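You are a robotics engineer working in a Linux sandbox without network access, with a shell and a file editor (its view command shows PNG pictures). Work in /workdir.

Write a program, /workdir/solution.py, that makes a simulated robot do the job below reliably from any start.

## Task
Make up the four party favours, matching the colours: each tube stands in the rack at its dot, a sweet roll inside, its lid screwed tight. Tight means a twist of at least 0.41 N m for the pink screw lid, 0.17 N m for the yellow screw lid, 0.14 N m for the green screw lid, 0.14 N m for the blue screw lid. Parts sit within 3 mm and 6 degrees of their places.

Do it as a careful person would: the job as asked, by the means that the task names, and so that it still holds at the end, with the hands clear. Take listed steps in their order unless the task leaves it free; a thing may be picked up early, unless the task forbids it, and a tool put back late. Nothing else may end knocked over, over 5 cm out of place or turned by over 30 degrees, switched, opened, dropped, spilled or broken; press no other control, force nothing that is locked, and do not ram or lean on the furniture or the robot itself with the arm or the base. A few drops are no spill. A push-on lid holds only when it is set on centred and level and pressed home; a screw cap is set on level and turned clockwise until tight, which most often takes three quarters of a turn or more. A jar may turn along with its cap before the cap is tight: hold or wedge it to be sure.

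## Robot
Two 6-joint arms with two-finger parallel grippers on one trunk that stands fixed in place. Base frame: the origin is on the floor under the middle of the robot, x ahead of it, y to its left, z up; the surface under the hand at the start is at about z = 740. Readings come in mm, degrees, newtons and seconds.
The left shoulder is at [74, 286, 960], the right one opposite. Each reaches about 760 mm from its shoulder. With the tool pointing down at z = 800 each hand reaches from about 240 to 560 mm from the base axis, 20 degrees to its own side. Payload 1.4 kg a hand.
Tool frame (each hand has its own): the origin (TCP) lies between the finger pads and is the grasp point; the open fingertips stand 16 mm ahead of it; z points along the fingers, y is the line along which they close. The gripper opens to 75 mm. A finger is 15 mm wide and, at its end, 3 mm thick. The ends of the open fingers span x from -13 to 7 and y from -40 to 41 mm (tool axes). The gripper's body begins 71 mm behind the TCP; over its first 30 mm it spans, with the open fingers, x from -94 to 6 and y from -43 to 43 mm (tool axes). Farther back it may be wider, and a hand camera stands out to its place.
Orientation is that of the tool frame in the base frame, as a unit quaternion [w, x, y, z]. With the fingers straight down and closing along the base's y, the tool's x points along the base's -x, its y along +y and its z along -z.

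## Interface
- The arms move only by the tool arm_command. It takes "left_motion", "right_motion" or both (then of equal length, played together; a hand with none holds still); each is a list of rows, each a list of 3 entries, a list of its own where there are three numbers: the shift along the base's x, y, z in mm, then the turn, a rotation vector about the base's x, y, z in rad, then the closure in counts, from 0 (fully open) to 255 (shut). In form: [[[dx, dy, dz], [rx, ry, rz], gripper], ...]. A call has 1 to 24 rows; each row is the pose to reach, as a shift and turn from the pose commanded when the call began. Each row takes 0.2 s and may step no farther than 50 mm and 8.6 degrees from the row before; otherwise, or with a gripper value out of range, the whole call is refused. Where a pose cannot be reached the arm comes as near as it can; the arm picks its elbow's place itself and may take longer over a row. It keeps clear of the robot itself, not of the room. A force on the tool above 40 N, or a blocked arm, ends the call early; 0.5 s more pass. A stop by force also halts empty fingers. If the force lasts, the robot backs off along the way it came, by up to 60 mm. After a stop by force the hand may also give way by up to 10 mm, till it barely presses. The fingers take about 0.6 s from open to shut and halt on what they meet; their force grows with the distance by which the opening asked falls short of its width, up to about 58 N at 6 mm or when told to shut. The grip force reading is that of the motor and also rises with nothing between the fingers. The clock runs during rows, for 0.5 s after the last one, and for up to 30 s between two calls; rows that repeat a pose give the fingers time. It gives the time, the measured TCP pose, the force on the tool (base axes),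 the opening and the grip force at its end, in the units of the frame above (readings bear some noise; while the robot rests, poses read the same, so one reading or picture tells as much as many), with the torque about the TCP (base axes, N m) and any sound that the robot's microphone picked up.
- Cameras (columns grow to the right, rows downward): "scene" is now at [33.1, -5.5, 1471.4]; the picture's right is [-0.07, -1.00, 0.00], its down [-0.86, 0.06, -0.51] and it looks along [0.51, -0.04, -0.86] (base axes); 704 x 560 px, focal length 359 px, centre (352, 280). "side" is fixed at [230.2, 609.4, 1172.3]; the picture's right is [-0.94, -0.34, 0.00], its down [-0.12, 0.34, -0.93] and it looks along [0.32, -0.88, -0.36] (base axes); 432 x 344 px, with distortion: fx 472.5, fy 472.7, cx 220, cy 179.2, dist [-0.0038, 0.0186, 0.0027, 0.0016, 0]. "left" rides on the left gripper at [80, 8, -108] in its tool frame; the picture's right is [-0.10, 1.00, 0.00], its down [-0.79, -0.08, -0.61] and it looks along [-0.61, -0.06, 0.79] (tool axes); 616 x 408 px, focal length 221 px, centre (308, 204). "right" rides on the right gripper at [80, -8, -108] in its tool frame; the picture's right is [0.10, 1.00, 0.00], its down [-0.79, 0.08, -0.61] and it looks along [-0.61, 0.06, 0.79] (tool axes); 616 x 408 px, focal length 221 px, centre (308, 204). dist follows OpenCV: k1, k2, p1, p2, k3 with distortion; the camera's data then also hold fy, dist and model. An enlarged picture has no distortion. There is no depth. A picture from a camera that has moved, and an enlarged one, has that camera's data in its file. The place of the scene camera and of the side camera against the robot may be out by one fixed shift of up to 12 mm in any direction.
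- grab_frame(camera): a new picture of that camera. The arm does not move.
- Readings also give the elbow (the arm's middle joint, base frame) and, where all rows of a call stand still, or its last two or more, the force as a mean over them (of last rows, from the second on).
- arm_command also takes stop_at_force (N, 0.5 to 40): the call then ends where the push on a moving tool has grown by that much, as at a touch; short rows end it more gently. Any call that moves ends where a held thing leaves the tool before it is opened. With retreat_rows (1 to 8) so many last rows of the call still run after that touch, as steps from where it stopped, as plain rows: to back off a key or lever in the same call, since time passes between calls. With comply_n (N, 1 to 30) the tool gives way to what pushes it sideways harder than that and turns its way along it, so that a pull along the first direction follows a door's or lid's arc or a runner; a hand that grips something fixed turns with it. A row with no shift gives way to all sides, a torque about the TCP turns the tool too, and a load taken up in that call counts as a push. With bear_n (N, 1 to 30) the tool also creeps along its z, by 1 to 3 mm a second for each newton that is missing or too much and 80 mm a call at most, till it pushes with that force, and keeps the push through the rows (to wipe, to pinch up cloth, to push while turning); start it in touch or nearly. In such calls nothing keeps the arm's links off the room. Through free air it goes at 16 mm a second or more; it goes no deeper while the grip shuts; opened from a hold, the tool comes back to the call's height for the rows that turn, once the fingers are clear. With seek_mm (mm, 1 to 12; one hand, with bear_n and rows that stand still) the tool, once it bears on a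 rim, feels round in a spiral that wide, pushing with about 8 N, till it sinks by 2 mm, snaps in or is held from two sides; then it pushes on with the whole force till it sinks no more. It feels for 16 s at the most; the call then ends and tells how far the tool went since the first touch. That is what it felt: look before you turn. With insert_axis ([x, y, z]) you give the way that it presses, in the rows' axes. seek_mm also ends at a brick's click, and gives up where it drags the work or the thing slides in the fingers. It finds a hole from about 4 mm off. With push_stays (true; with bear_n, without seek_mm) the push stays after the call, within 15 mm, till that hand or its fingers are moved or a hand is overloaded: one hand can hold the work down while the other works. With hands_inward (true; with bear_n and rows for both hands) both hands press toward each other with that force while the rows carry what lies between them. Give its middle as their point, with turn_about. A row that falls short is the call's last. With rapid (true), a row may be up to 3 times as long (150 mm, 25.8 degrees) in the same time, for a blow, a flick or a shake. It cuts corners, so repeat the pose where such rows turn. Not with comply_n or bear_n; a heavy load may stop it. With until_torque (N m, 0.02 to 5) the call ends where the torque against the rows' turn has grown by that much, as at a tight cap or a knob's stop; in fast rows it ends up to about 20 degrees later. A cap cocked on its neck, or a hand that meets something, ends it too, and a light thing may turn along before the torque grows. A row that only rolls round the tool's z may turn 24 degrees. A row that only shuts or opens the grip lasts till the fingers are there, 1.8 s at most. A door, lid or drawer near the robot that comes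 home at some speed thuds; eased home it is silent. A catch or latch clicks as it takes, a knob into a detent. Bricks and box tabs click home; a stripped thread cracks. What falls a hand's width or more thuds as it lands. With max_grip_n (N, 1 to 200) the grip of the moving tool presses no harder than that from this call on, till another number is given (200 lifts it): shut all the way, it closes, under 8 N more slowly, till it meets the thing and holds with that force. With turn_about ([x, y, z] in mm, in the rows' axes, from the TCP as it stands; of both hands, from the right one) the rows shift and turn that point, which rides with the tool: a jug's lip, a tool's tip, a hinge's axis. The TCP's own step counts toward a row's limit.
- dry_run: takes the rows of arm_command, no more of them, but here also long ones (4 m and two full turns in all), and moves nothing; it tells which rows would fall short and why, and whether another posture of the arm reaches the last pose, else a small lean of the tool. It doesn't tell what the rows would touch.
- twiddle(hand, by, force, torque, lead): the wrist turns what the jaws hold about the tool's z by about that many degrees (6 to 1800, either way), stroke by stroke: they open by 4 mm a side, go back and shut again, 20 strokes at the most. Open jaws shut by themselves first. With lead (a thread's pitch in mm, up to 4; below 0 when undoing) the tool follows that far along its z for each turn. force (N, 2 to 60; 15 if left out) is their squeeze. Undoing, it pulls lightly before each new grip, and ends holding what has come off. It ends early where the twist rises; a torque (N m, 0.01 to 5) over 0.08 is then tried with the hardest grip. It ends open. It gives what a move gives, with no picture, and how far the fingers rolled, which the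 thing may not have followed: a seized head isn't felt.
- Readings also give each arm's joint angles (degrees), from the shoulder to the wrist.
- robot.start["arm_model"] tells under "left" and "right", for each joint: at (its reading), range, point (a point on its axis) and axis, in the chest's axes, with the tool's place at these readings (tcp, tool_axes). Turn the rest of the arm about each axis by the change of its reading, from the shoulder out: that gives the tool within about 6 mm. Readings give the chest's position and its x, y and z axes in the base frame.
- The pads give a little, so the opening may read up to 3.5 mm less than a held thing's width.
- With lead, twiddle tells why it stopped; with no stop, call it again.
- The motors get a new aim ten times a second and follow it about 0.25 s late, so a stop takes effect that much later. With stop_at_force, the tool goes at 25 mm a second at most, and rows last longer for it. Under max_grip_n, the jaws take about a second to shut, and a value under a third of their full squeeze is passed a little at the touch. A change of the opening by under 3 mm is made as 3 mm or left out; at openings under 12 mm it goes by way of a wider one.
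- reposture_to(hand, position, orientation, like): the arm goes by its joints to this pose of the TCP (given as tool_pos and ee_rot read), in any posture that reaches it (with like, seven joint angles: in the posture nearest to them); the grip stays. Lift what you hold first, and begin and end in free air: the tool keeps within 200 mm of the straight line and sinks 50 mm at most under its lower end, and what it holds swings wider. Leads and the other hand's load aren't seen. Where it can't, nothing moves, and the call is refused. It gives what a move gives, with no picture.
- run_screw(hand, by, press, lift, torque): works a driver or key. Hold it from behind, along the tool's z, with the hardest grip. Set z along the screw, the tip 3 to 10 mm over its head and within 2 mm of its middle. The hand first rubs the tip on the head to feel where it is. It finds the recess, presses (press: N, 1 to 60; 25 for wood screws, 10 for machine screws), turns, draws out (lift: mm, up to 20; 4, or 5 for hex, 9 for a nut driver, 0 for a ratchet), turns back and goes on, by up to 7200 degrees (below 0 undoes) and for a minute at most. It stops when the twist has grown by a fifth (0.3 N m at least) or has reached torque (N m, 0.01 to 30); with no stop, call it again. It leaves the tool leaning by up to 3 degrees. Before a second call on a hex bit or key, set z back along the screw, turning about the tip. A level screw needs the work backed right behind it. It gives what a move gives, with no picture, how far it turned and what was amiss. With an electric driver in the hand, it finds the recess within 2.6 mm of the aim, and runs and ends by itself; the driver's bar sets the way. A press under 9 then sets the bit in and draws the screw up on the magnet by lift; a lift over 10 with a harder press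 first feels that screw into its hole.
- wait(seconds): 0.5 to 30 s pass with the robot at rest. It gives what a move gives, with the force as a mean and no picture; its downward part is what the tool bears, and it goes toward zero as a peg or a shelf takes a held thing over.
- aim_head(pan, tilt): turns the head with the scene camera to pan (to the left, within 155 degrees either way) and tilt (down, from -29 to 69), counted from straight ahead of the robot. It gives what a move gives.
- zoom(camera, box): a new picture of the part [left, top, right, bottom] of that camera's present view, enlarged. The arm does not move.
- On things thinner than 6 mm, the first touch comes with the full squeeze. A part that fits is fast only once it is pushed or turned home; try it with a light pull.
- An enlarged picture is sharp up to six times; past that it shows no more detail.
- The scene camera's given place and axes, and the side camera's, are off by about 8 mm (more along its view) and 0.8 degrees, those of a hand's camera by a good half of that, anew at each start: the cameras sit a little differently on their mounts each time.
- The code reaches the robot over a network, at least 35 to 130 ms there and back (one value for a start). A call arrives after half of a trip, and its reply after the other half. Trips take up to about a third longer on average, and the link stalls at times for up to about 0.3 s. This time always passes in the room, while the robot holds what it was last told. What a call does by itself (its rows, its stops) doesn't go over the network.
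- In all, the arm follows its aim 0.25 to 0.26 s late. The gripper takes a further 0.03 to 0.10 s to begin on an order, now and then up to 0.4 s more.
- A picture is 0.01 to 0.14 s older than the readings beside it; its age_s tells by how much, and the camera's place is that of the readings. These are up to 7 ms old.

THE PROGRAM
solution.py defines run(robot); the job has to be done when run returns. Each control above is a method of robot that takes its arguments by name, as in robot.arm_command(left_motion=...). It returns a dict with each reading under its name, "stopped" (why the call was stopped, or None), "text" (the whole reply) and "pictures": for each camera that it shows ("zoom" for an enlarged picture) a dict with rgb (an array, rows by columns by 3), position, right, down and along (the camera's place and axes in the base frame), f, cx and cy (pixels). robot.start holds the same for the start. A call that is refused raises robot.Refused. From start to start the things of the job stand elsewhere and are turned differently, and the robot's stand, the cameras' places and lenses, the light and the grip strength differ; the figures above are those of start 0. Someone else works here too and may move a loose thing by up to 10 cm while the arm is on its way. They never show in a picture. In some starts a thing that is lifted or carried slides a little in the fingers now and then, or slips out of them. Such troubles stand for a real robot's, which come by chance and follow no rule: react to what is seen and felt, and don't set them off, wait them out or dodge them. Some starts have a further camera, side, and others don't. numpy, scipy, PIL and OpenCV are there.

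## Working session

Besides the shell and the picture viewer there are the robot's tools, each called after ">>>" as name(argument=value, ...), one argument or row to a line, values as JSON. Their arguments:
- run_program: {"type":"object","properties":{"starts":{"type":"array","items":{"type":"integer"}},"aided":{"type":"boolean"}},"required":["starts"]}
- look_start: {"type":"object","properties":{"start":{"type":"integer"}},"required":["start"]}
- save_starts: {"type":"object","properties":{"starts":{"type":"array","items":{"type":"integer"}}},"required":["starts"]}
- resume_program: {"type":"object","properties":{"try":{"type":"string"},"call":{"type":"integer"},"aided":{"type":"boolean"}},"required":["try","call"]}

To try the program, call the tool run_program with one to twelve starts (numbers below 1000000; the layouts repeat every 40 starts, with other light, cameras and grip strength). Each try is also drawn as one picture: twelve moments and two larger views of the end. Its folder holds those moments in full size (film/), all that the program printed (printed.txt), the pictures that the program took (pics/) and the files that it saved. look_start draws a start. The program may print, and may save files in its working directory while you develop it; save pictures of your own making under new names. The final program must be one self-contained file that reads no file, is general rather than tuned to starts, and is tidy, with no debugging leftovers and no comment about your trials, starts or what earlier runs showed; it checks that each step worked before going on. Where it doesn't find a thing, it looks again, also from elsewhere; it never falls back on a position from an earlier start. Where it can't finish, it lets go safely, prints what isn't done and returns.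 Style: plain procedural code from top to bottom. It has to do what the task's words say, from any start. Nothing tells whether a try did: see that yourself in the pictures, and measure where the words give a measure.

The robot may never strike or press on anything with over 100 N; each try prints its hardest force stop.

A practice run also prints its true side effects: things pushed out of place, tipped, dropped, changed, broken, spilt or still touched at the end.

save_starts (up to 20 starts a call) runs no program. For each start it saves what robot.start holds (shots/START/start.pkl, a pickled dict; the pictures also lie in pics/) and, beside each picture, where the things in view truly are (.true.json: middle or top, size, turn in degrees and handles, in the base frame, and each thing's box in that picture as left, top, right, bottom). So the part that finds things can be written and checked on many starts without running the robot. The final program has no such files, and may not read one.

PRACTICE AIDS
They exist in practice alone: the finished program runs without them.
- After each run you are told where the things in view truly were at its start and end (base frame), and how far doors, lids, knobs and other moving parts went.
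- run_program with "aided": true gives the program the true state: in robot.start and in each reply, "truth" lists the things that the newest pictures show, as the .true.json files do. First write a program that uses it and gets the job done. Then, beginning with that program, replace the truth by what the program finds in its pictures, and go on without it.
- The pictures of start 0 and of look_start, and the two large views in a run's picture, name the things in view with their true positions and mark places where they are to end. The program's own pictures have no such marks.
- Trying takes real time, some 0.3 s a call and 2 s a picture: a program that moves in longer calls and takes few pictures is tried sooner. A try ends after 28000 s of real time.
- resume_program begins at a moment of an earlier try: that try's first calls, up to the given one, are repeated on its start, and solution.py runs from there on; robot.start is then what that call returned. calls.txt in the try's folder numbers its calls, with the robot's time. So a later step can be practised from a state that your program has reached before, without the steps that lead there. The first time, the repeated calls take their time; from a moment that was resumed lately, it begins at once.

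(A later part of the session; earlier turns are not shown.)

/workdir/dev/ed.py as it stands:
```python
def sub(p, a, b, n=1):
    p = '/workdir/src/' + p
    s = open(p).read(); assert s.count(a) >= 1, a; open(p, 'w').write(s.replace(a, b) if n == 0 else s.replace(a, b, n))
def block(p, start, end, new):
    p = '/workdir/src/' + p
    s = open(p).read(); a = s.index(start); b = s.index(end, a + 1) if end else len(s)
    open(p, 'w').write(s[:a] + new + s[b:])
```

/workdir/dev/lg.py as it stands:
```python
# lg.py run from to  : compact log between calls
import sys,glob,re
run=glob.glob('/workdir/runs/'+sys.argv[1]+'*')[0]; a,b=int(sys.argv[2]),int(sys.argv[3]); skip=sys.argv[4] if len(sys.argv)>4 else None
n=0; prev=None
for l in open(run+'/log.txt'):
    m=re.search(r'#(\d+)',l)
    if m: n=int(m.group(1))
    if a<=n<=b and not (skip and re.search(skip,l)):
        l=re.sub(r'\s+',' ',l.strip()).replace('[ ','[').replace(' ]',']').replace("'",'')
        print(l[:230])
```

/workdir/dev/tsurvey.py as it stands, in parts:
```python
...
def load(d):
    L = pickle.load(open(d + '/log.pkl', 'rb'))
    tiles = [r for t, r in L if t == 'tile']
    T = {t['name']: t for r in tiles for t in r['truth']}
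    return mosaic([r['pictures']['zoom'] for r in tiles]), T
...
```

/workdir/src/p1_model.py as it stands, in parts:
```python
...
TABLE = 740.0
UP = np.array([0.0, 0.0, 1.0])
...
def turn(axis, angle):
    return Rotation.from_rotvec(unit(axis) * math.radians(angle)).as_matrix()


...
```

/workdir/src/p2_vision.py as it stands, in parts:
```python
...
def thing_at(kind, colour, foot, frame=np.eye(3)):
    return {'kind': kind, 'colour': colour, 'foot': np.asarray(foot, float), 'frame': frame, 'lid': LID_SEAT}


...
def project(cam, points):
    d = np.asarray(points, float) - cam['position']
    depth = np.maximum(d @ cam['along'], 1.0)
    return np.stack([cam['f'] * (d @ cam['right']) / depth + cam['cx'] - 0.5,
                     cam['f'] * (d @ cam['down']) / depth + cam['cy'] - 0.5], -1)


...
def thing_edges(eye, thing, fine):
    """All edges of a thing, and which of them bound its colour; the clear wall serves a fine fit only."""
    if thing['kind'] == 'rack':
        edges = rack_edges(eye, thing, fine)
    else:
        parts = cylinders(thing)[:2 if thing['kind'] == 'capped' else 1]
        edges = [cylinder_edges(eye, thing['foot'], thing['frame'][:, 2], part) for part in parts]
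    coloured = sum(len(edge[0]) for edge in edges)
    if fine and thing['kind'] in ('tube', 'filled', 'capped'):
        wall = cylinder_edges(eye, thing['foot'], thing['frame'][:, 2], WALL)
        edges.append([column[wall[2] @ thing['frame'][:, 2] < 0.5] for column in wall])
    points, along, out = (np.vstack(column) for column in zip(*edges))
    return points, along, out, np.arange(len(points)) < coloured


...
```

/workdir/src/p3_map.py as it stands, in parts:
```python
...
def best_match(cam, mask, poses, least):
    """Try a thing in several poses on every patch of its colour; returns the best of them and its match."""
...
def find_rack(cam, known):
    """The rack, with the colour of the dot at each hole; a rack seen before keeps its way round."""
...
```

```bash
cd /workdir && ls runs/018_start41/pics | head -30; head -30 runs/018_start41/calls.txt | cut -c1-200; cat > dev/t5.py <<'E'
from tsurvey import *
for d in sorted(glob.glob('/workdir/runs/012_start*')):
    cam, T = load(d); t = T['brown favour rack']
    poses = [thing_at('rack', 'brown', [0, 0, TABLE], turn(UP, yaw)) for yaw in range(0, 180, 6)]
    rack, match = best_match(cam, cam['brown'], poses, 6000)
    r = find_rack(cam, None)
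    print(d[-7:], match, rack and rack['foot'], t['centre'], r and r['foot'], r and r['dots'])
E
cd dev && python3 t5.py
```

```text
000_left.json
000_left.png
000_right.json
000_right.png
000_scene.json
000_scene.png
000_side.json
000_side.png
003_zoom.json
003_zoom.png
008_zoom.json
008_zoom.png
012_scene.json
012_scene.png
013_zoom.json
013_zoom.png
014_zoom.json
014_zoom.png
015_zoom.json
015_zoom.png
016_zoom.json
016_zoom.png
017_zoom.json
017_zoom.png
018_zoom.json
018_zoom.png
019_zoom.json
019_zoom.png
020_zoom.json
020_zoom.png
1 1.0 s arm_command
2 4.0 s arm_command
3 4.2 s zoom
4 7.3 s arm_command
5 8.3 s arm_command
6 11.3 s arm_command
7 11.4 s zoom
8 14.6 s arm_command
9 15.7 s aim_head
10 15.8 s grab_frame
11 15.9 s zoom
12 16.1 s zoom
13 17.3 s zoom
14 17.5 s zoom
15 17.6 s zoom
16 17.7 s zoom
17 17.8 s zoom
18 18.0 s zoom
19 22.4 s arm_command
20 22.5 s zoom
21 25.6 s arm_command
22 29.0 s arm_command
23 29.1 s zoom
24 32.2 s arm_command
25 32.8 s zoom
26 33.0 s zoom
27 34.3 s zoom
28 34.5 s zoom
29 34.6 s zoom
30 34.8 s zoom
start10 0.43547409772872925 [317.4 426.6 740. ] [478.0, -142.0, 757.0] None None
start13 0.6389372944831848 [654.6  21.8 740. ] [646.0, 41.0, 757.0] [648.6  20.8 740. ] {'pink': -99.0, 'yellow': -33.0, 'green': 33.0, 'blue': 99.0}
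start18 0.45949631929397583 [514.4  12.4 740. ] [513.0, 17.0, 757.0] [511.9  10.8 740. ] {'pink': -99.0, 'yellow': -33.0, 'green': 33.0, 'blue': 99.0}
_start2 0.4161754250526428 [625.7  41.8 740. ] [626.0, 9.0, 757.0] None None
start24 0.5804764032363892 [ 520.6 -229.4  740. ] [538.0, -231.0, 757.0] [ 517.1 -229.8  740. ] {'pink': -99.0, 'yellow': -33.0, 'green': 33.0, 'blue': 99.0}
start27 0.43989017605781555 [689.9 -51.1 740. ] [699.0, -47.0, 757.0] None None
start35 0.3351830840110779 [ 485.6 -153.6  740. ] [507.0, -151.0, 757.0] None None
_start6 0.4576185643672943 [ 661.9 -128.3  740. ] [665.0, -114.0, 757.0] [ 657. -128.  740.] {'pink': -99.0, 'yellow': -33.0, 'green': 33.0, 'blue': 99.0}
```

```bash
cd /workdir/dev && cat > t6.py <<'E'
from tsurvey import *
ims=[]
for n in (10,35,2):
    cam, T = load(f'/workdir/runs/012_start{n}'); t = T['brown favour rack']
    u=project(cam,np.array(t['centre'])).astype(int); sl=np.s_[max(u[1]-90,0):max(u[1]-90,0)+180,max(u[0]-220,0):max(u[0]-220,0)+440]
    a=np.clip(cam['image'][sl],0,255).astype(np.uint8)[:,:,::-1]; b=(cam['brown'][sl]*255).astype(np.uint8)
    ims.append(np.hstack([a,cv2.cvtColor(b,cv2.COLOR_GRAY2BGR)]))
    h,s,v=cv2.split(cv2.cvtColor(cam['image']/200,cv2.COLOR_RGB2HSV))
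    for loc in ([0,28,34],[66,10,34],[0,-36,17],[0,36,17],[33,0,34]):
        P=np.array([*t['centre'][:2],740])+turn(UP,t['yaw'])@loc; q=project(cam,P).astype(int); print(n,loc,h[q[1],q[0]],s[q[1],q[0]],v[q[1],q[0]])
cv2.imwrite('m.png',np.vstack(ims))
E
python3 t6.py
```

```text
10 [0, 28, 34] 24.305784 0.06609597 0.843852
10 [66, 10, 34] 22.978138 0.3676507 0.49296188
10 [0, -36, 17] 25.940773 0.5157238 0.36274105
10 [0, 36, 17] 23.269108 0.38732076 0.543638
10 [33, 0, 34] 21.755579 0.7410645 0.13934182
35 [0, 28, 34] 22.203968 0.022130309 0.51210517
35 [66, 10, 34] 309.15317 0.002650601 0.8948563
35 [0, -36, 17] 23.087067 0.39805424 0.5118056
35 [0, 36, 17] 237.32692 0.019314457 0.796515
35 [33, 0, 34] 24.122812 0.3964851 0.56247663
2 [0, 28, 34] 22.563595 0.41560033 0.5074076
2 [66, 10, 34] 23.628136 0.699324 0.13888705
2 [0, -36, 17] 126.59459 0.54386026 0.4059495
2 [0, 36, 17] 23.071505 0.40146825 0.46838558
2 [33, 0, 34] 23.263863 0.39801157 0.6025026
```

View /workdir/dev/m.png

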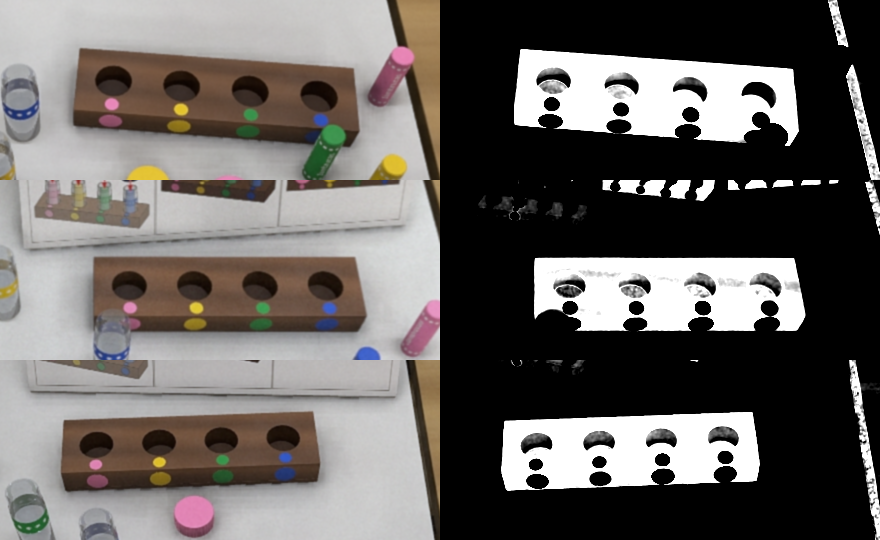

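```bash
cd /workdir/dev && python3 - <<'E'
from ed import *
sub('p2_vision.py',"    if thing['kind'] == 'rack':\n        inside &= 1","    if 'dots' in thing:\n        inside &= 1")
E
python3 t5.py; python3 lg.py 018_start46 11 130 | cut -c1-250
```

```text
start10 0.7541547417640686 [ 469.5 -134.8  740. ] [478.0, -142.0, 757.0] [ 470.4 -133.9  740. ] {'pink': -99.0, 'yellow': -33.0, 'green': 33.0, 'blue': 99.0}
start13 0.8221203088760376 [649.3  19.8 740. ] [646.0, 41.0, 757.0] [648.6  20.8 740. ] {'pink': -99.0, 'yellow': -33.0, 'green': 33.0, 'blue': 99.0}
start18 0.7488940954208374 [512.   12.3 740. ] [513.0, 17.0, 757.0] [511.9  10.8 740. ] {'pink': -99.0, 'yellow': -33.0, 'green': 33.0, 'blue': 99.0}
_start2 0.7225828170776367 [625.7  41.8 740. ] [626.0, 9.0, 757.0] [625.   41.1 740. ] {'pink': -99.0, 'yellow': -33.0, 'green': 33.0, 'blue': 99.0}
start24 0.7577702403068542 [ 518.2 -227.   740. ] [538.0, -231.0, 757.0] [ 517.1 -229.7  740. ] {'pink': -99.0, 'yellow': -33.0, 'green': 33.0, 'blue': 99.0}
start27 0.7246749401092529 [684.5 -51.  740. ] [699.0, -47.0, 757.0] [684.3 -52.2 740. ] {'pink': -99.0, 'yellow': -33.0, 'green': 33.0, 'blue': 99.0}
start35 0.685110330581665 [ 480.8 -147.1  740. ] [507.0, -151.0, 757.0] [ 476.9 -150.2  740. ] {'pink': -99.0, 'yellow': -33.0, 'green': 33.0, 'blue': 99.0}
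_start6 0.7415561079978943 [ 659.3 -128.1  740. ] [665.0, -114.0, 757.0] [ 657. -128.  740.] {'pink': -99.0, 'yellow': -33.0, 'green': 33.0, 'blue': 99.0}
SURVEY #18 drift [0. 0. 0.] [array([0., 0., 0.]), array([0., 0., 0.])] rack [664.3 -103.4] p:lid[497 -165],roll[533 -223],tube[393 10] y:lid[484 -24],roll[384 -235],tube[534 139] g:lid[463 -257],roll[549 -59],tube[416 120] b:lid[4
STEP pink right room 29 roll -> tube [393. 10.9 770.] tilt 10
> approach
#19 25.4 r n2 [250.7 -431.7 1018.5] err [-0.6 -0.3 0.1] 0.6 j6 -29 F [-0.7 1.5 -0.3] Tz 0.01 0.01 gap 38.9 0.0
#20 29.0 r n15 [532.1 -221.6 869.4] err [0.4 2.5 1.3] 0.4 j6 -2 F [-1.2 -0.6 -0.3] Tz 0.0 0.03 gap 38.9 0.0
fit #21 pink roll m0.84 q0.73 [534.9 -233.5 741.] moved [-1.1 0.4 2.4] lean [-1.5 -1.2] lid [493, -177, 749] y-79 t0 | roll [530, -237, 778] y-15 t0 | tube [386, 2, 785] y-10 t0
fit #21 pink roll m0.93 q0.75 [534.9 -233.5 741.2] moved [-0.1 -0. 0.2] lean [-1.5 -1.2] lid [493, -177, 749] y-79 t0 | roll [530, -237, 778] y-15 t0 | tube [386, 2, 785] y-10 t0
#22 30.4 r n3 [530. -236.5 839.4] err [-1.5 -1.1 -3.4] 0.7 j6 -4 F [3.2 0.1 -0.5] Tz 0.02 0.0 gap 38.9 0.1
> close_in
fit #23 pink roll m0.89 q0.77 [533.8 -235.6 743.] moved [-1.2 -0.9 2.6] lean [-2.3 -1.2] lid [493, -177, 749] y-79 t0 | roll [530, -237, 778] y-15 t0 | tube [386, 2, 785] y-10 t0
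#24 31.7 r n2 [529.6 -237.9 846.4] err [0.2 -0.4 1.6] 0.3 j6 -4 F [6.3 0.9 -0.4] Tz 0.0 0.03 gap 38.9 0.0
#25 33.5 r n2 [529. -238.2 821.9] err [-0.4 -0.7 2.1] 0.5 j6 -4 F [0.1 -0.6 1.2] Tz -0.01 0.0 gap 38.9 0.0 {stop_at_force: 20}
#26 34.6 r n2 [530.4 -237.1 819.5] err [1. 0.4 -0.3] 0.2 j6 -4 F [1.6 -0.9 -0.1] Tz 0.0 -0.03 gap 38.9 0.0 {stop_at_force: 20}
#27 37.2 r n3 [530.9 -236.6 819.3] err [0.5 0.5 -0.2] 0.3 j6 -4 F [1.1 0.7 0.4] Tz 0.01 0.0 gap 20.0 11.2 {max_grip_n: 15}
> lift
#28 38.6 r n4 [531.3 -237. 839.6] err [0.4 -0.4 -1.7] 0.3 j6 -4 F [-0.4 1. -1.] Tz 0.0 0.05 gap 20.0 10.8
fit #29 pink roll m0.87 q0.72 [533. -235.5 764.1] moved [-0.3 -0.6 1.5] lean [-2.5 -1.6] lid [493, -177, 749] y-79 t0 | roll [531, -238, 798] y-15 t0 | tube [386, 2, 785] y-10 t0
> bring_over
#30 40.4 r n5 [530.8 -236.9 900.6] err [-0.5 0.1 1.] 0.3 j6 -4 F [-3.2 -1. -0.3] Tz -0.02 0.01 gap 20.0 11.1
#31 44.5 r n17 [396.3 1.8 936.3] err [1.4 -0. -0.4] 0.4 j6 -5 F [-0.4 -1.1 -0.1] Tz -0.03 0.02 gap 20.0 11.5
fit #32 pink roll m0.87 q0.88 [394.8 0.4 861.] moved [0.7 -0.8 0.3] lean [0.2 -0.2] lid [493, -177, 749] y-79 t0 | roll [397, -6, 894] y21 t4 | tube [386, 2, 785] y-10 t0
fit #32 pink tube m0.81 q0.66 [385.8 15.2 742.8] moved [0.1 0.6 -3.4] lean [-0.3 -2.] lid [493, -177, 749] y-79 t0 | roll [397, -6, 894] y21 t4 | tube [386, 2, 785] y-10 t0
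fit #32 pink tube m0.86 q0.64 [385.8 15.2 742.7] moved [-0. 0. -0.] lean [-0.3 -2.] lid [493, -177, 749] y-79 t0 | roll [397, -6, 894] y21 t4 | tube [386, 2, 785] y-10 t0
both: [9.6 -10.7 28.7]
> line_up
#33 46.1 r n4 [381. 13. 924.] err [-1.7 -1.4 1.] 0.3 j6 -3 F [2.9 3. 0.6] Tz 0.01 0.02 gap 20.0 11.2
#34 48.0 r n6 [384.6 12. 918.8] err [-1.5 1.2 -1.2] 0.3 j6 -3 F [2.9 1.9 0.2] Tz -0.01 -0.03 gap 20.0 11.3
fit #35 pink roll m0.85 q0.75 [383.7 12.7 843.2] moved [0.1 0.2 -0.2] lean [-0. -1.6] lid [493, -177, 749] y-79 t0 | roll [385, 6, 876] y21 t2 | tube [386, 2, 785] y-10 t0
fit #35 pink tube m0.82 q0.69 [387.2 14.1 742.7] moved [-0.2 0.1 -0.1] lean [-0.3 -2.] lid [493, -177, 749] y-79 t0 | roll [385, 6, 876] y21 t2 | tube [386, 2, 785] y-10 t0
both: [-3. 2.2 10.6]
> line_up
#36 50.0 r n6 [388.7 9.1 914.9] err [1.4 -0.4 1.7] 0.2 j6 -4 F [0.4 0.9 0.8] Tz -0.02 -0.02 gap 20.0 10.9
fit #37 pink roll m0.88 q0.75 [388. 10.1 839.8] moved [-0.2 -0.4 0.4] lean [-0.5 -2.1] lid [493, -177, 749] y-79 t0 | roll [389, 4, 872] y21 t1 | tube [386, 2, 785] y-10 t0
fit #37 pink tube m0.79 q0.70 [387.3 13.2 743.2] moved [-0. -0.8 0.5] lean [-0.4 -1.9] lid [493, -177, 749] y-79 t0 | roll [389, 4, 872] y21 t1 | tube [386, 2, 785] y-10 t0
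both: [1.3 0.1 6.7]
#38 52.1 r n6 [386.9 9.9 912.9] err [-0.6 0.5 -0.3] 0.3 j6 -4 F [5.3 5.2 1.2] Tz -0.04 0.02 gap 20.0 11.4
fit #39 pink roll m0.88 q0.78 [386. 11.1 837.5] moved [0.1 0.2 -0.3] lean [-0.2 -2.1] lid [493, -177, 749] y-79 t0 | roll [386, 4, 869] y21 t2 | tube [386, 2, 785] y-10 t0
fit #39 pink tube m0.80 q0.71 [387.9 14.2 744.3] moved [-0.2 -0.3 -0.4] lean [-0.4 -2.1] lid [493, -177, 749] y-79 t0 | roll [386, 4, 869] y21 t2 | tube [386, 2, 785] y-10 t0
both: [-1.2 0.3 3.3]
#40 54.2 r n6 [388.6 9.3 915.6] err [0.7 -0.1 1.] 0.1 j6 -4 F [-0.3 1. -0.2] Tz 0.02 0.01 gap 20.0 11.5
fit #41 pink roll m0.87 q0.75 [387.8 10.4 840.5] moved [-0.1 -0.2 0.3] lean [-0.4 -2.3] lid [493, -177, 749] y-79 t0 | roll [388, 4, 873] y21 t1 | tube [386, 2, 785] y-10 t0
fit #41 pink tube m0.80 q0.71 [387.3 13.6 743.] moved [-0.1 0. -0.6] lean [-0.3 -2.] lid [493, -177, 749] y-79 t0 | roll [388, 4, 873] y21 t1 | tube [386, 2, 785] y-10 t0
both: [1.1 0.2 7.6]
> sink
#42 59.6 r n23 [388.6 10.9 860.2] err [-0.3 -0.3 -0.3] 0.2 j6 -4 F [1.2 1. 0.6] Tz 0.02 -0.03 gap 20.0 10.9
#43 60.6 r n2 [388.6 11. 858.3] err [-0.3 -0.3 0.3] 0.2 j6 -4 F [-2.3 -0.8 0.1] Tz -0.01 0.0 gap 20.0 10.8
fit #44 pink tube m0.73 q0.80 [385.4 13.6 743.3] moved [-0.1 -0.3 0.4] lean [0.7 -1.6] lid [493, -177, 749] y-79 t0 | roll [390, 3, 816] y21 t2 | tube [387, 3, 785] y-10 t1
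both: [1.9 -0.3 -50.1]
#45 61.9 r n2 [387.5 11.6 855.] err [0.9 0.2 0.6] 0.2 j6 -4 F [-0.1 0.1 1.7] Tz 0.0 0.02 gap 20.0 10.8
fit #46 pink tube m0.71 q0.81 [385.1 13.8 743.2] moved [0.1 -0.2 -0.1] lean [0.3 -1.5] lid [493, -177, 749] y-79 t0 | roll [389, 4, 813] y21 t1 | tube [387, 3, 785] y-10 t1
both: [1.5 0.1 -53.3]
#47 63.1 r n2 [386. 11.6 852.8] err [0. 0. -1.4] 0.3 j6 -4 F [-0.2 -0.7 -0.9] Tz -0.01 0.0 gap 20.0 10.8
fit #48 pink tube m0.67 q0.79 [385.6 13.5 743.5] moved [0.3 -0.2 1.] lean [-0.3 -2.] lid [493, -177, 749] y-79 t0 | roll [387, 4, 810] y21 t2 | tube [386, 2, 785] y-10 t0
both: [-0.3 0.3 -55.7]
> let_go
#49 64.5 r n2 [385.3 12.3 852.8] err [-0.7 0.7 0.] 0.3 j6 -4 F [2.6 1.5 -0.5] Tz 0.0 -0.01 gap 35.1 0.1
#50 66.1 r n5 [384.8 11.4 893.3] err [-0.5 -0.9 -1.3] 0.2 j6 -4 F [0.4 -0.3 -0.5] Tz 0.03 -0.03 gap 35.1 0.0
#51 67.7 r n5 [385.6 12.2 934.9] err [0.8 0.8 1.6] 0.3 j6 -4 F [-2.4 -2.7 -0.8] Tz -0.03 -0.02 gap 35.1 0.1
#52 72.3 r n20 [249.9 -429.3 1019.4] err [-0.1 0.7 -0.6] 0.4 j6 -29 F [1.2 -0.1 0.6] Tz 0.0 0.02 gap 35.1 0.0
SURVEY #54 drift [-3.3 -4.1 0.] [array([0., 0., 0.]), array([0. , 0. , 1.9])] rack [664.3 -103.4] p:lid[494 -169],filled[389 6] y:lid[480 -28],roll[382 -240],tube[531 135] g:lid[459 -261],roll[546 -63],tube[413 116] b:lid[420 -145
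true pink lid [493, -177, 749] y-79 t0 | roll [388, 5, 782] y22 t1 | tube [386, 2, 785] y-10 t0
STEP pink right room 29 lid -> filled [389.8 6.8 820.] tilt 10
> approach
#55 77.0 r n2 [249.6 -430.4 1019.2] err [-0.3 -1.1 -0.2] 0.0 j6 -29 F [0.7 0. -0.5] Tz -0.06 0.02 gap 57.1 0.0
#56 81.0 r n17 [493.5 -170.1 813.8] err [0.6 -0.6 1.7] 0.1 j6 4 F [-3.1 -1.1 0.7] Tz 0.05 0.02 gap 57.1 0.0
fit #57 pink lid m0.94 q0.73 [494.6 -172.4 741.6] moved [0.1 -0.1 0.4] lean [0. -0.] lid [493, -177, 749] y-79 t0 | roll [388, 5, 782] y22 t1 | tube [386, 2, 785] y-10 t0
#58 82.4 r n3 [493. -171.9 784.] err [-0.3 0.8 -0.7] 0.2 j6 4 F [-1. 0.1 1.5] Tz 0.01 0.05 gap 57.1 0.0
> close_in
fit #59 pink lid m0.00 q0.00 [494.1 -168.4 742.3] moved [0. 0. 0.] lean [0. -0.] lid [454, -119, 749] y-80 t0 | roll [388, 5, 782] y22 t1 | tube [386, 2, 785] y-10 t0
fit #59 pink lid m0.00 q0.00 [497.6 -166.2 746.7] moved [0. 0. 0.] lean [0. -0.] lid [454, -119, 749] y-80 t0 | roll [388, 5, 782] y22 t1 | tube [386, 2, 785] y-10 t0
TROUBLE #59 the pink lid isnt where it was
the pink lid isnt where it was; looking again
#60 84.2 r n5 [492.5 -170.6 822.3] err [-0.5 1.3 -1.7] 0.3 j6 4 F [0.3 -0.3 -1.4] Tz 0.04 0.02 gap 57.1 0.1
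#61 88.0 r n16 [252. -429.6 1020.5] err [2. 0.4 0.5] 0.4 j6 -29 F [1. -0.6 1.3] Tz -0.03 -0.02 gap 57.1 0.1
SURVEY #63 drift [-3. -7.2 0.] [array([0., 0., 0.]), array([0. , 0. , 1.6])] rack [664.3 -103.4] p:lid[456 -115],filled[390 3] y:lid[480 -31],roll[382 -243],tube[531 132] g:lid[460 -264],roll[546 -66],tube[413 113] b:lid[420 -149]
true pink lid [454, -119, 749] y-80 t0 | roll [388, 5, 782] y22 t1 | tube [386, 2, 785] y-10 t0
STEP pink right room 18 lid -> filled [390.1 3.7 820.] tilt 10
> approach
#64 92.1 r n2 [251.9 -429.6 1020.5] err [-0.1 0. 0.] 0.0 j6 -29 F [0.7 -0.3 0.7] Tz 0.0 -0.02 gap 57.1 0.0
#65 96.2 r n17 [453.2 -116.6 812.8] err [-1.9 -0.8 1.1] 0.3 j6 1 F [-2.3 -1.4 0.2] Tz 0.02 0.0 gap 57.1 0.1
fit #66 pink lid m0.95 q0.59 [452.5 -114.1 744.4] moved [-2.4 -1.5 2.9] lean [-0. -0.] lid [454, -119, 749] y-80 t0 | roll [388, 5, 782] y22 t1 | tube [386, 2, 785] y-10 t0
fit #66 pink lid m0.94 q0.57 [452.4 -114.1 744.5] moved [-0.1 -0. 0.1] lean [-0. -0.] lid [454, -119, 749] y-80 t0 | roll [388, 5, 782] y22 t1 | tube [386, 2, 785] y-10 t0
#67 97.4 r n2 [451.4 -114.5 790.5] err [0.2 0.2 2.9] 0.1 j6 1 F [-0.5 -1.4 1.2] Tz 0.02 -0.01 gap 57.1 0.1
> close_in
fit #68 pink lid m0.94 q0.51 [452.7 -112.9 742.6] moved [0.7 0.4 -1.8] lean [0. -0.] lid [454, -119, 749] y-80 t0 | roll [388, 5, 782] y22 t1 | tube [386, 2, 785] y-10 t0
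fit #68 pink lid m0.95 q0.53 [452.5 -112.9 742.8] moved [-0.2 -0.1 0.3] lean [0. -0.] lid [454, -119, 749] y-80 t0 | roll [388, 5, 782] y22 t1 | tube [386, 2, 785] y-10 t0
#69 98.7 r n2 [451.5 -113.6 786.2] err [0.3 -0.1 0.2] 0.3 j6 1 F [0. -0.4 0.5] Tz 0.02 -0.02 gap 57.1 0.0
#70 100.4 r n2 [449.9 -113.1 761.6] err [-1.3 0.4 -1.9] 0.2 j6 1 F [-1.1 -2.3 0.1] Tz -0.02 -0.03 gap 57.1 0.0 {stop_at_force: 20}
#71 101.4 r n2 [452. -112.9 763.3] err [0.8 0.6 -0.2] 0.3 j6 1 F [0.8 0.6 0.3] Tz 0.02 -0.02 gap 57.1 0.1 {stop_at_force: 20}
#72 103.6 r n3 [451.5 -113.5 762.7] err [-0.5 -0.6 -0.6] 0.3 j6 1 F [0.4 0.5 -0.1] Tz 0.01 -0.01 gap 40.0 27.2 {max_grip_n: 30}
> lift
#73 105.0 r n4 [451.8 -115. 783.] err [0.3 -1.5 -1.7] 0.1 j6 1 F [1. 0.2 -0.7] Tz 0.0 0.02 gap 40.0 26.5
fit #74 pink lid m0.88 q0.63 [452.5 -114.3 763.3] moved [-0.3 0.1 0.2] lean [-0. -0.] lid [453, -118, 769] y-80 t0 | roll [388, 5, 782] y22 t1 | tube [386, 2, 785] y-10 t0
> bring_over
#75 107.3 r n7 [451.5 -114.9 883.6] err [-0.3 0.1 0.6] 0.2 j6 1 F [-0.1 -0.2 -0.6] Tz 0.0 -0.02 gap 40.0 26.6
#76 109.7 r n9 [386.2 3.4 885.6] err [0.3 -0.5 1.5] 0.3 j6 -4 F [-0.1 0.2 1.1] Tz 0.0 -0.01 gap 40.0 26.2
fit #77 pink lid m0.79 q0.84 [387.1 4.9 865.2] moved [0.6 0.6 -0.7] lean [-0. -0.1] lid [389, -2, 871] y-56 t0 | roll [388, 5, 782] y22 t1 | tube [386, 2, 785] y-10 t0
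fit #77 pink filled m0.73 q0.70 [386.7 14.6 740.4] moved [2.3 2.5 -7.7] lean [-0.2 -1.6] lid [389, -2, 871] y-56 t0 | roll [388, 5, 782] y22 t1 | tube [386, 2, 785] y-10 t0
fit #77 pink filled m0.72 q0.70 [386.7 14.7 740.1] moved [0.1 0.1 -0.3] lean [-0.2 -1.6] lid [389, -2, 871] y-56 t0 | roll [388, 5, 782] y22 t1 | tube [386, 2, 785] y-10 t0
both: [1. -6.2 35.]
> line_up
#78 111.4 r n4 [382.7 13.1 865.7] err [0.8 -0.7 -0.1] 0.1 j6 -3 F [-0.7 -2.1 0.3] Tz 0.0 0.0 gap 40.0 26.7
#79 113.2 r n6 [385.3 10.8 862.] err [-0. 0.6 -0.8] 0.2 j6 -3 F [0.5 0. 1.2] Tz -0.03 -0.04 gap 40.0 26.7
fit #80 pink lid m0.79 q0.76 [386.6 12.8 841.1] moved [0.4 0.5 -0.5] lean [-0.2 -1.7] lid [387, 6, 847] y-56 t0 | roll [388, 5, 782] y22 t1 | tube [386, 2, 785] y-10 t0
fit #80 pink filled m0.68 q0.79 [386.8 12.5 742.7] moved [-1.2 -0.8 3.] lean [-0.4 -2.] lid [387, 6, 847] y-56 t0 | roll [388, 5, 782] y22 t1 | tube [386, 2, 785] y-10 t0
both: [0.4 3.8 8.4]
#81 115.2 r n6 [384.2 8. 866.2] err [-0.6 1.2 0.7] 0.4 j6 -4 F [-0.6 -0.3 0.9] Tz 0.02 0.0 gap 40.0 26.9
fit #82 pink lid m0.78 q0.74 [385.6 10. 845.4] moved [-0. -0. 0.1] lean [-0.5 -1.7] lid [386, 4, 852] y-56 t0 | roll [388, 5, 782] y22 t1 | tube [386, 2, 785] y-10 t0
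fit #82 pink filled m0.71 q0.76 [386.8 12.4 742.4] moved [0.1 0.1 -0.3] lean [-0.3 -1.9] lid [386, 4, 852] y-56 t0 | roll [388, 5, 782] y22 t1 | tube [386, 2, 785] y-10 t0
both: [-0.7 0.9 13.]
> line_up
#83 117.3 r n6 [385.3 6.1 856.6] err [0.2 -1.2 -1.1] 0.2 j6 -4 F [1. 1.3 -0.3] Tz -0.03 0.01 gap 40.0 26.6
fit #84 pink lid m0.79 q0.77 [386.7 8.1 835.8] moved [0. 0. -0.] lean [-0.4 -2.] lid [387, 2, 842] y-56 t0 | roll [388, 5, 782] y22 t1 | tube [386, 2, 785] y-10 t0
fit #84 pink filled m0.67 q0.77 [387.1 12.3 742.3] moved [0.2 -0.1 -0.1] lean [-0.4 -1.8] lid [387, 2, 842] y-56 t0 | roll [388, 5, 782] y22 t1 | tube [386, 2, 785] y-10 t0
both: [0.1 -1.1 3.6]
#85 119.3 r n6 [384.9 7.5 859.1] err [-0.3 0.2 1.5] 0.3 j6 -4 F [1.4 1. 0.3] Tz -0.02 -0.01 gap 40.0 26.3
fit #86 pink lid m0.79 q0.80 [386.2 9.5 838.3] moved [-0. 0. 0.] lean [-0.3 -1.9] lid [387, 3, 844] y-56 t0 | roll [388, 5, 782] y22 t1 | tube [386, 2, 785] y-10 t0
fit #86 pink filled m0.68 q0.79 [386.6 11.9 742.7] moved [-0.4 -0.3 0.4] lean [-0.3 -1.8] lid [387, 3, 844] y-56 t0 | roll [388, 5, 782] y22 t1 | tube [386, 2, 785] y-10 t0
both: [0.1 0.6 5.7]
> sink
#87 121.4 r n6 [385.5 8.3 847.3] err [0.5 0.4 0.8] 0.0 j6 -4 F [0.6 0.4 1.5] Tz -0.01 0.02 gap 40.0 27.0
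fit #88 pink lid m0.79 q0.79 [386.8 10.3 826.6] moved [-0. -0.1 0.1] lean [-0.3 -1.9] lid [388, 3, 833] y-56 t0 | roll [388, 5, 782] y22 t0 | tube [387, 2, 785] y-10 t0
fit #88 pink filled m0.66 q0.79 [385.7 12.2 743.2] moved [-0.3 -0.8 -0.2] lean [-0.1 -1.7] lid [388, 3, 833] y-56 t0 | roll [388, 5, 782] y22 t0 | tube [387, 2, 785] y-10 t0
both: [1.2 0.5 -6.6]
> sink
#89 122.8 r n3 [385.2 7.4 843.4] err [-0.3 -1. -0.5] 0.0 j6 -4 F [-0.7 -1.4 1.7] Tz 0.01 -0.02 gap 40.0 26.4
fit #90 pink lid m0.77 q0.77 [386.5 9.4 822.6] moved [0.1 0.1 -0.1] lean [-0.3 -1.9] lid [387, 2, 829] y-56 t0 | roll [388, 5, 782] y21 t0 | tube [387, 3, 785] y-9 t0
fit #90 pink filled m0.64 q0.80 [387.7 12.9 740.5] moved [1. 1.4 -2.7] lean [-0.2 -1.6] lid [387, 2, 829] y-56 t0 | roll [388, 5, 782] y21 t0 | tube [387, 3, 785] y-9 t0
both: [-0.9 -1.2 -7.8]
> let_go
#91 124.2 r n2 [385.3 7.1 841.7] err [0.1 -0.3 -1.7] 0.1 j6 -4 F [-1.1 -1.9 -0.4] Tz -0.01 0.01 gap 52.8 0.1
#92 125.8 r n5 [385.6 8.4 881.1] err [0.3 1.3 -1.4] 0.0 j6 -4 F [-0.4 -0.5 -1.3] Tz -0.01 0.02 gap 52.8 0.1
#93 127.5 r n5 [385.6 8.7 919.4] err [0. 0.3 -1.7] 0.0 j6 -4 F [0.1 -0.3 -0.7] Tz 0.01 0.02 gap 52.8 0.2
#94 132.1 r n20 [251. -430.8 1023.3] err [1. -0.8 3.3] 0.5 j6 -28 F [2. -0.9 1.7] Tz -0.02 0.01 gap 52.8 0.0
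SURVEY #96 drift [-6.7 -6.1 0.] [array([0., 0., 0.]), array([0. , 0. , 1.6])] rack [664.3 -103.4] p:capped[387 5] y:lid[477 -30],roll[378 -242],tube[528 133] g:lid[456 -263],roll[542 -65],tube[410 114] b:lid[417 -148],roll[513 -29
true pink lid [387, 3, 829] y-56 t0 | roll [388, 5, 782] y21 t0 | tube [387, 3, 785] y-9 t0
STEP pink left room 8 screw
> screw_down
> approach
#97 136.4 l n2 [250.8 432.6 1018.7] err [0.2 0.3 0.1] 0.4 j6 -29 F [-0.4 -1.5 -1.4] Tz 0.02 -0.02 gap 58.9 0.0
#98 140.9 l n19 [386.9 5.6 887.6] err [-0.4 0.6 0.6] 0.3 j6 82 F [-1.7 2.3 -0.8] Tz 0.0 -0.06 gap 58.9 0.1
fit #99 pink capped m0.78 q0.68 [386.2 -10. 744.4] moved [-3.5 -3.9 7.4] lean [-0.3 2.6] lid 79.8 lid [387, 3, 829] y-56 t0 | roll [388, 5, 782] y21 t0 | tube [387, 3, 785] y-9 t0
fit #99 pink capped m0.92 q0.69 [386.2 -10. 744.4] moved [0. -0. -0.] lean [-0.4 2.6] lid 79.8 lid [387, 3, 829] y-56 t0 | roll [388, 5, 782] y21 t0 | tube [387, 3, 785] y-9 t0
#100 142.2 l n2 [384.3 -6.2 865.1] err [-1.3 -0.5 -0.3] 0.2 j6 83 F [0.9 0.2 -0.3] Tz -0.02 0.02 gap 58.9 0.0
> close_in
fit #101 pink capped m0.89 q0.80 [385.5 -10.1 744.6] moved [-0. -0.6 0.2] lean [-0.3 2.8] lid 79.8 lid [387, 3, 829] y-56 t0 | roll [388, 5, 782] y21 t0 | tube [387, 3, 785] y-9 t0
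#102 144.2 l n2 [385.6 -5.9 840.3] err [0.6 -0.5 0.8] 0.2 j6 82 F [-1.2 1.8 0.8] Tz 0.0 -0.02 gap 58.9 0.0 {stop_at_force: 20}
#103 146.0 l n3 [385.4 -6.2 840.2] err [-0.2 -0.3 -0.1] 0.2 j6 82 F [1.3 -0.5 1.] Tz 0.01 -0.02 gap 40.0 35.4 {max_grip_n: 40}
#104 151.5 l n24 [386.5 -8.5 838.8] err [1.1 -2.3 -0.4] 0.6 j6 -81 F [1.5 -3.5 0.1] Tz 0.02 -0.03 gap 40.0 36.1
#105 152.7 l n2 [386.6 -7.1 838.5] err [0.1 1.4 -0.3] 0.5 j6 -81 F [1.7 -2.3 0.1] Tz 0.01 -0.01 gap 58.9 0.0
#106 153.9 l n3 [385.8 -6.3 872.6] err [0.9 -0.9 1.] 0.0 j6 -81 F [1.1 -1. -1.4] Tz 0.01 -0.04 gap 58.9 0.1
#107 159.1 l n23 [384.3 -5.1 869.] err [-1. 0.6 0.6] 0.6 j6 15 F [2.2 -2. -0.4] Tz -0.01 0.0 gap 58.9 0.1
#108 163.1 l n17 [384.1 -4.6 864.9] err [-0.8 0.8 -0.7] 0.3 j6 82 F [-0.9 -0.2 -1.3] Tz -0.03 0.01 gap 58.9 0.1
> close_in
fit #109 pink capped m0.86 q0.72 [390.9 -18.2 744.9] moved [-0.6 1.3 1.1] lean [-0.4 2.8] lid 79.8 lid [392, -8, 829] y129 t0 | roll [392, -10, 782] y-146 t0 | tube [392, -7, 785] y-177 t0
fit #109 pink capped m0.90 q0.75 [390.9 -18.2 744.9] moved [0. 0. -0.] lean [-0.4 2.8] lid 79.8 lid [392, -8, 829] y129 t0 | roll [392, -10, 782] y-146 t0 | tube [392, -7, 785] y-177 t0
TROUBLE #109 the pink capped is moving
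the pink capped is moving; looking again
#110 165.0 l n5 [384.8 -4.3 903.3] err [0.7 0.3 -1.6] 0.1 j6 82 F [2.8 -2.1 0.3] Tz 0.0 0.01 gap 58.9 0.1
#111 169.6 l n20 [250.5 429.4 1022.3] err [0.5 -0.6 2.3] 0.5 j6 -28 F [1.9 -0.3 0.3] Tz 0.03 -0.01 gap 58.9 0.2
SURVEY #113 drift [-6.8 -6.7 0.] [array([-1.3, -12. , 4.4]), array([0.1, 0.6, 1.6])] rack [664.3 -103.4] p:capped[391 -5] y:lid[476 -30],roll[378 -242],tube[528 132] g:lid[456 -264],roll[542 -66],tube[410 114] b:lid[417 -148],roll
true pink lid [392, -8, 829] y129 t0 | roll [392, -10, 782] y-146 t0 | tube [392, -7, 785] y-177 t0
STEP pink right room 8 screw
> screw_down
> approach
#114 174.1 r n2 [250.3 -430.8 1023.6] err [-0.4 -0.1 0.3] 0.2 j6 -28 F [1.1 -1.5 2.] Tz 0.0 0.0 gap 58.9 0.2
#115 179.4 r n23 [420.2 -130.7 918.3] err [0.4 -1.4 0.8] 0.3 j6 -70 F [-2.2 -2.4 0.6] Tz -0.01 0.01 gap 58.9 0.3
#116 181.4 r n7 [391.8 -2.6 886.] err [0.4 2.1 -2.6] 0.4 j6 -82 F [-2. -1.7 -0.4] Tz -0.03 -0.01 gap 58.9 0.1
fit #117 pink capped m0.90 q0.75 [390.3 5.5 742.6] moved [0.1 1.1 -3.3] lean [-0. -2.5] lid 79.7 lid [392, -8, 829] y129 t0 | roll [392, -10, 782] y-146 t0 | tube [392, -7, 785] y-177 t0
fit #117 pink capped m0.90 q0.74 [390.3 5.5 742.5] moved [-0. 0. -0.1] lean [-0. -2.5] lid 79.7 lid [392, -8, 829] y129 t0 | roll [392, -10, 782] y-146 t0 | tube [392, -7, 785] y-177 t0
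#118 182.7 r n2 [389.7 2.3 863.9] err [-0.6 0.9 0.3] 0.3 j6 -82 F [2.2 2.4 0.9] Tz -0.04 -0.01 gap 58.9 0.0
> close_in
fit #119 pink capped m0.88 q0.81 [390.5 6.3 742.9] moved [0.6 0.1 -0.4] lean [-0.2 -2.6] lid 79.7 lid [392, -8, 829] y129 t0 | roll [392, -10, 782] y-146 t0 | tube [392, -7, 785] y-177 t0
#120 184.7 r n2 [390.5 2.7 839.6] err [0.2 0.8 1.8] 0.4 j6 -82 F [-1.1 -0.3 0.6] Tz -0.03 0.0 gap 58.9 0.0 {stop_at_force: 20}
#121 185.7 r n2 [389.5 2.6 836.7] err [-0.8 0.7 -1.1] 0.2 j6 -82 F [-0.5 -0.2 0.2] Tz 0.0 -0.01 gap 58.9 0.0 {stop_at_force: 20}
#122 187.5 r n3 [390. 2.2 837.] err [0.5 -0.4 0.3] 0.2 j6 -82 F [-0.2 -0.6 0.8] Tz 0.0 0.0 gap 39.7 36.7 {max_grip_n: 40}
#123 193.0 r n24 [389.4 -3.3 837.4] err [-0.6 -5.5 1.4] 0.6 j6 81 F [2.1 0.8 2.6] Tz 0.04 0.02 gap 39.7 36.2
#124 194.2 r n2 [389.2 -2.2 837.] err [-0.2 1.1 -0.4] 0.2 j6 81 F [-1.6 -1.5 0.3] Tz 0.01 -0.01 gap 58.9 0.0
#125 195.4 r n3 [390.7 2.5 866.7] err [0.5 0.6 -3.3] 0.1 j6 82 F [1.4 -0.3 -2.2] Tz -0.01 0.02 gap 58.9 0.1
#126 200.6 r n23 [389.8 3. 867.8] err [-0.6 0.9 2.7] 0.8 j6 -14 F [1.1 1.2 0.4] Tz 0.03 0.0 gap 58.9 0.0
#127 204.6 r n17 [390.3 2.2 863.4] err [0.1 0.3 -0.6] 0.2 j6 -82 F [-0.5 -0.8 -0.4] Tz 0.0 0.03 gap 58.9 0.1
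> close_in
fit #128 pink capped m0.88 q0.74 [390.3 3.3 742.5] moved [0.8 0.3 1.] lean [-0.1 -2.5] lid 78.9 lid [392, -10, 828] y-47 t0 | roll [389, -11, 782] y144 t0 | tube [392, -10, 785] y115 t0
#129 206.7 r n2 [389.4 -3.4 837.9] err [-0.7 -2.5 0.4] 0.2 j6 -82 F [-0.4 -0.6 0.7] Tz -0.04 0.0 gap 58.9 0.1 {stop_at_force: 20}
#130 207.7 r n2 [390.6 -0.5 836.5] err [0.5 0.4 -1.] 0.4 j6 -82 F [-2.1 -2.8 -0.6] Tz -0.01 0.01 gap 58.9 0.0 {stop_at_force: 20}
```

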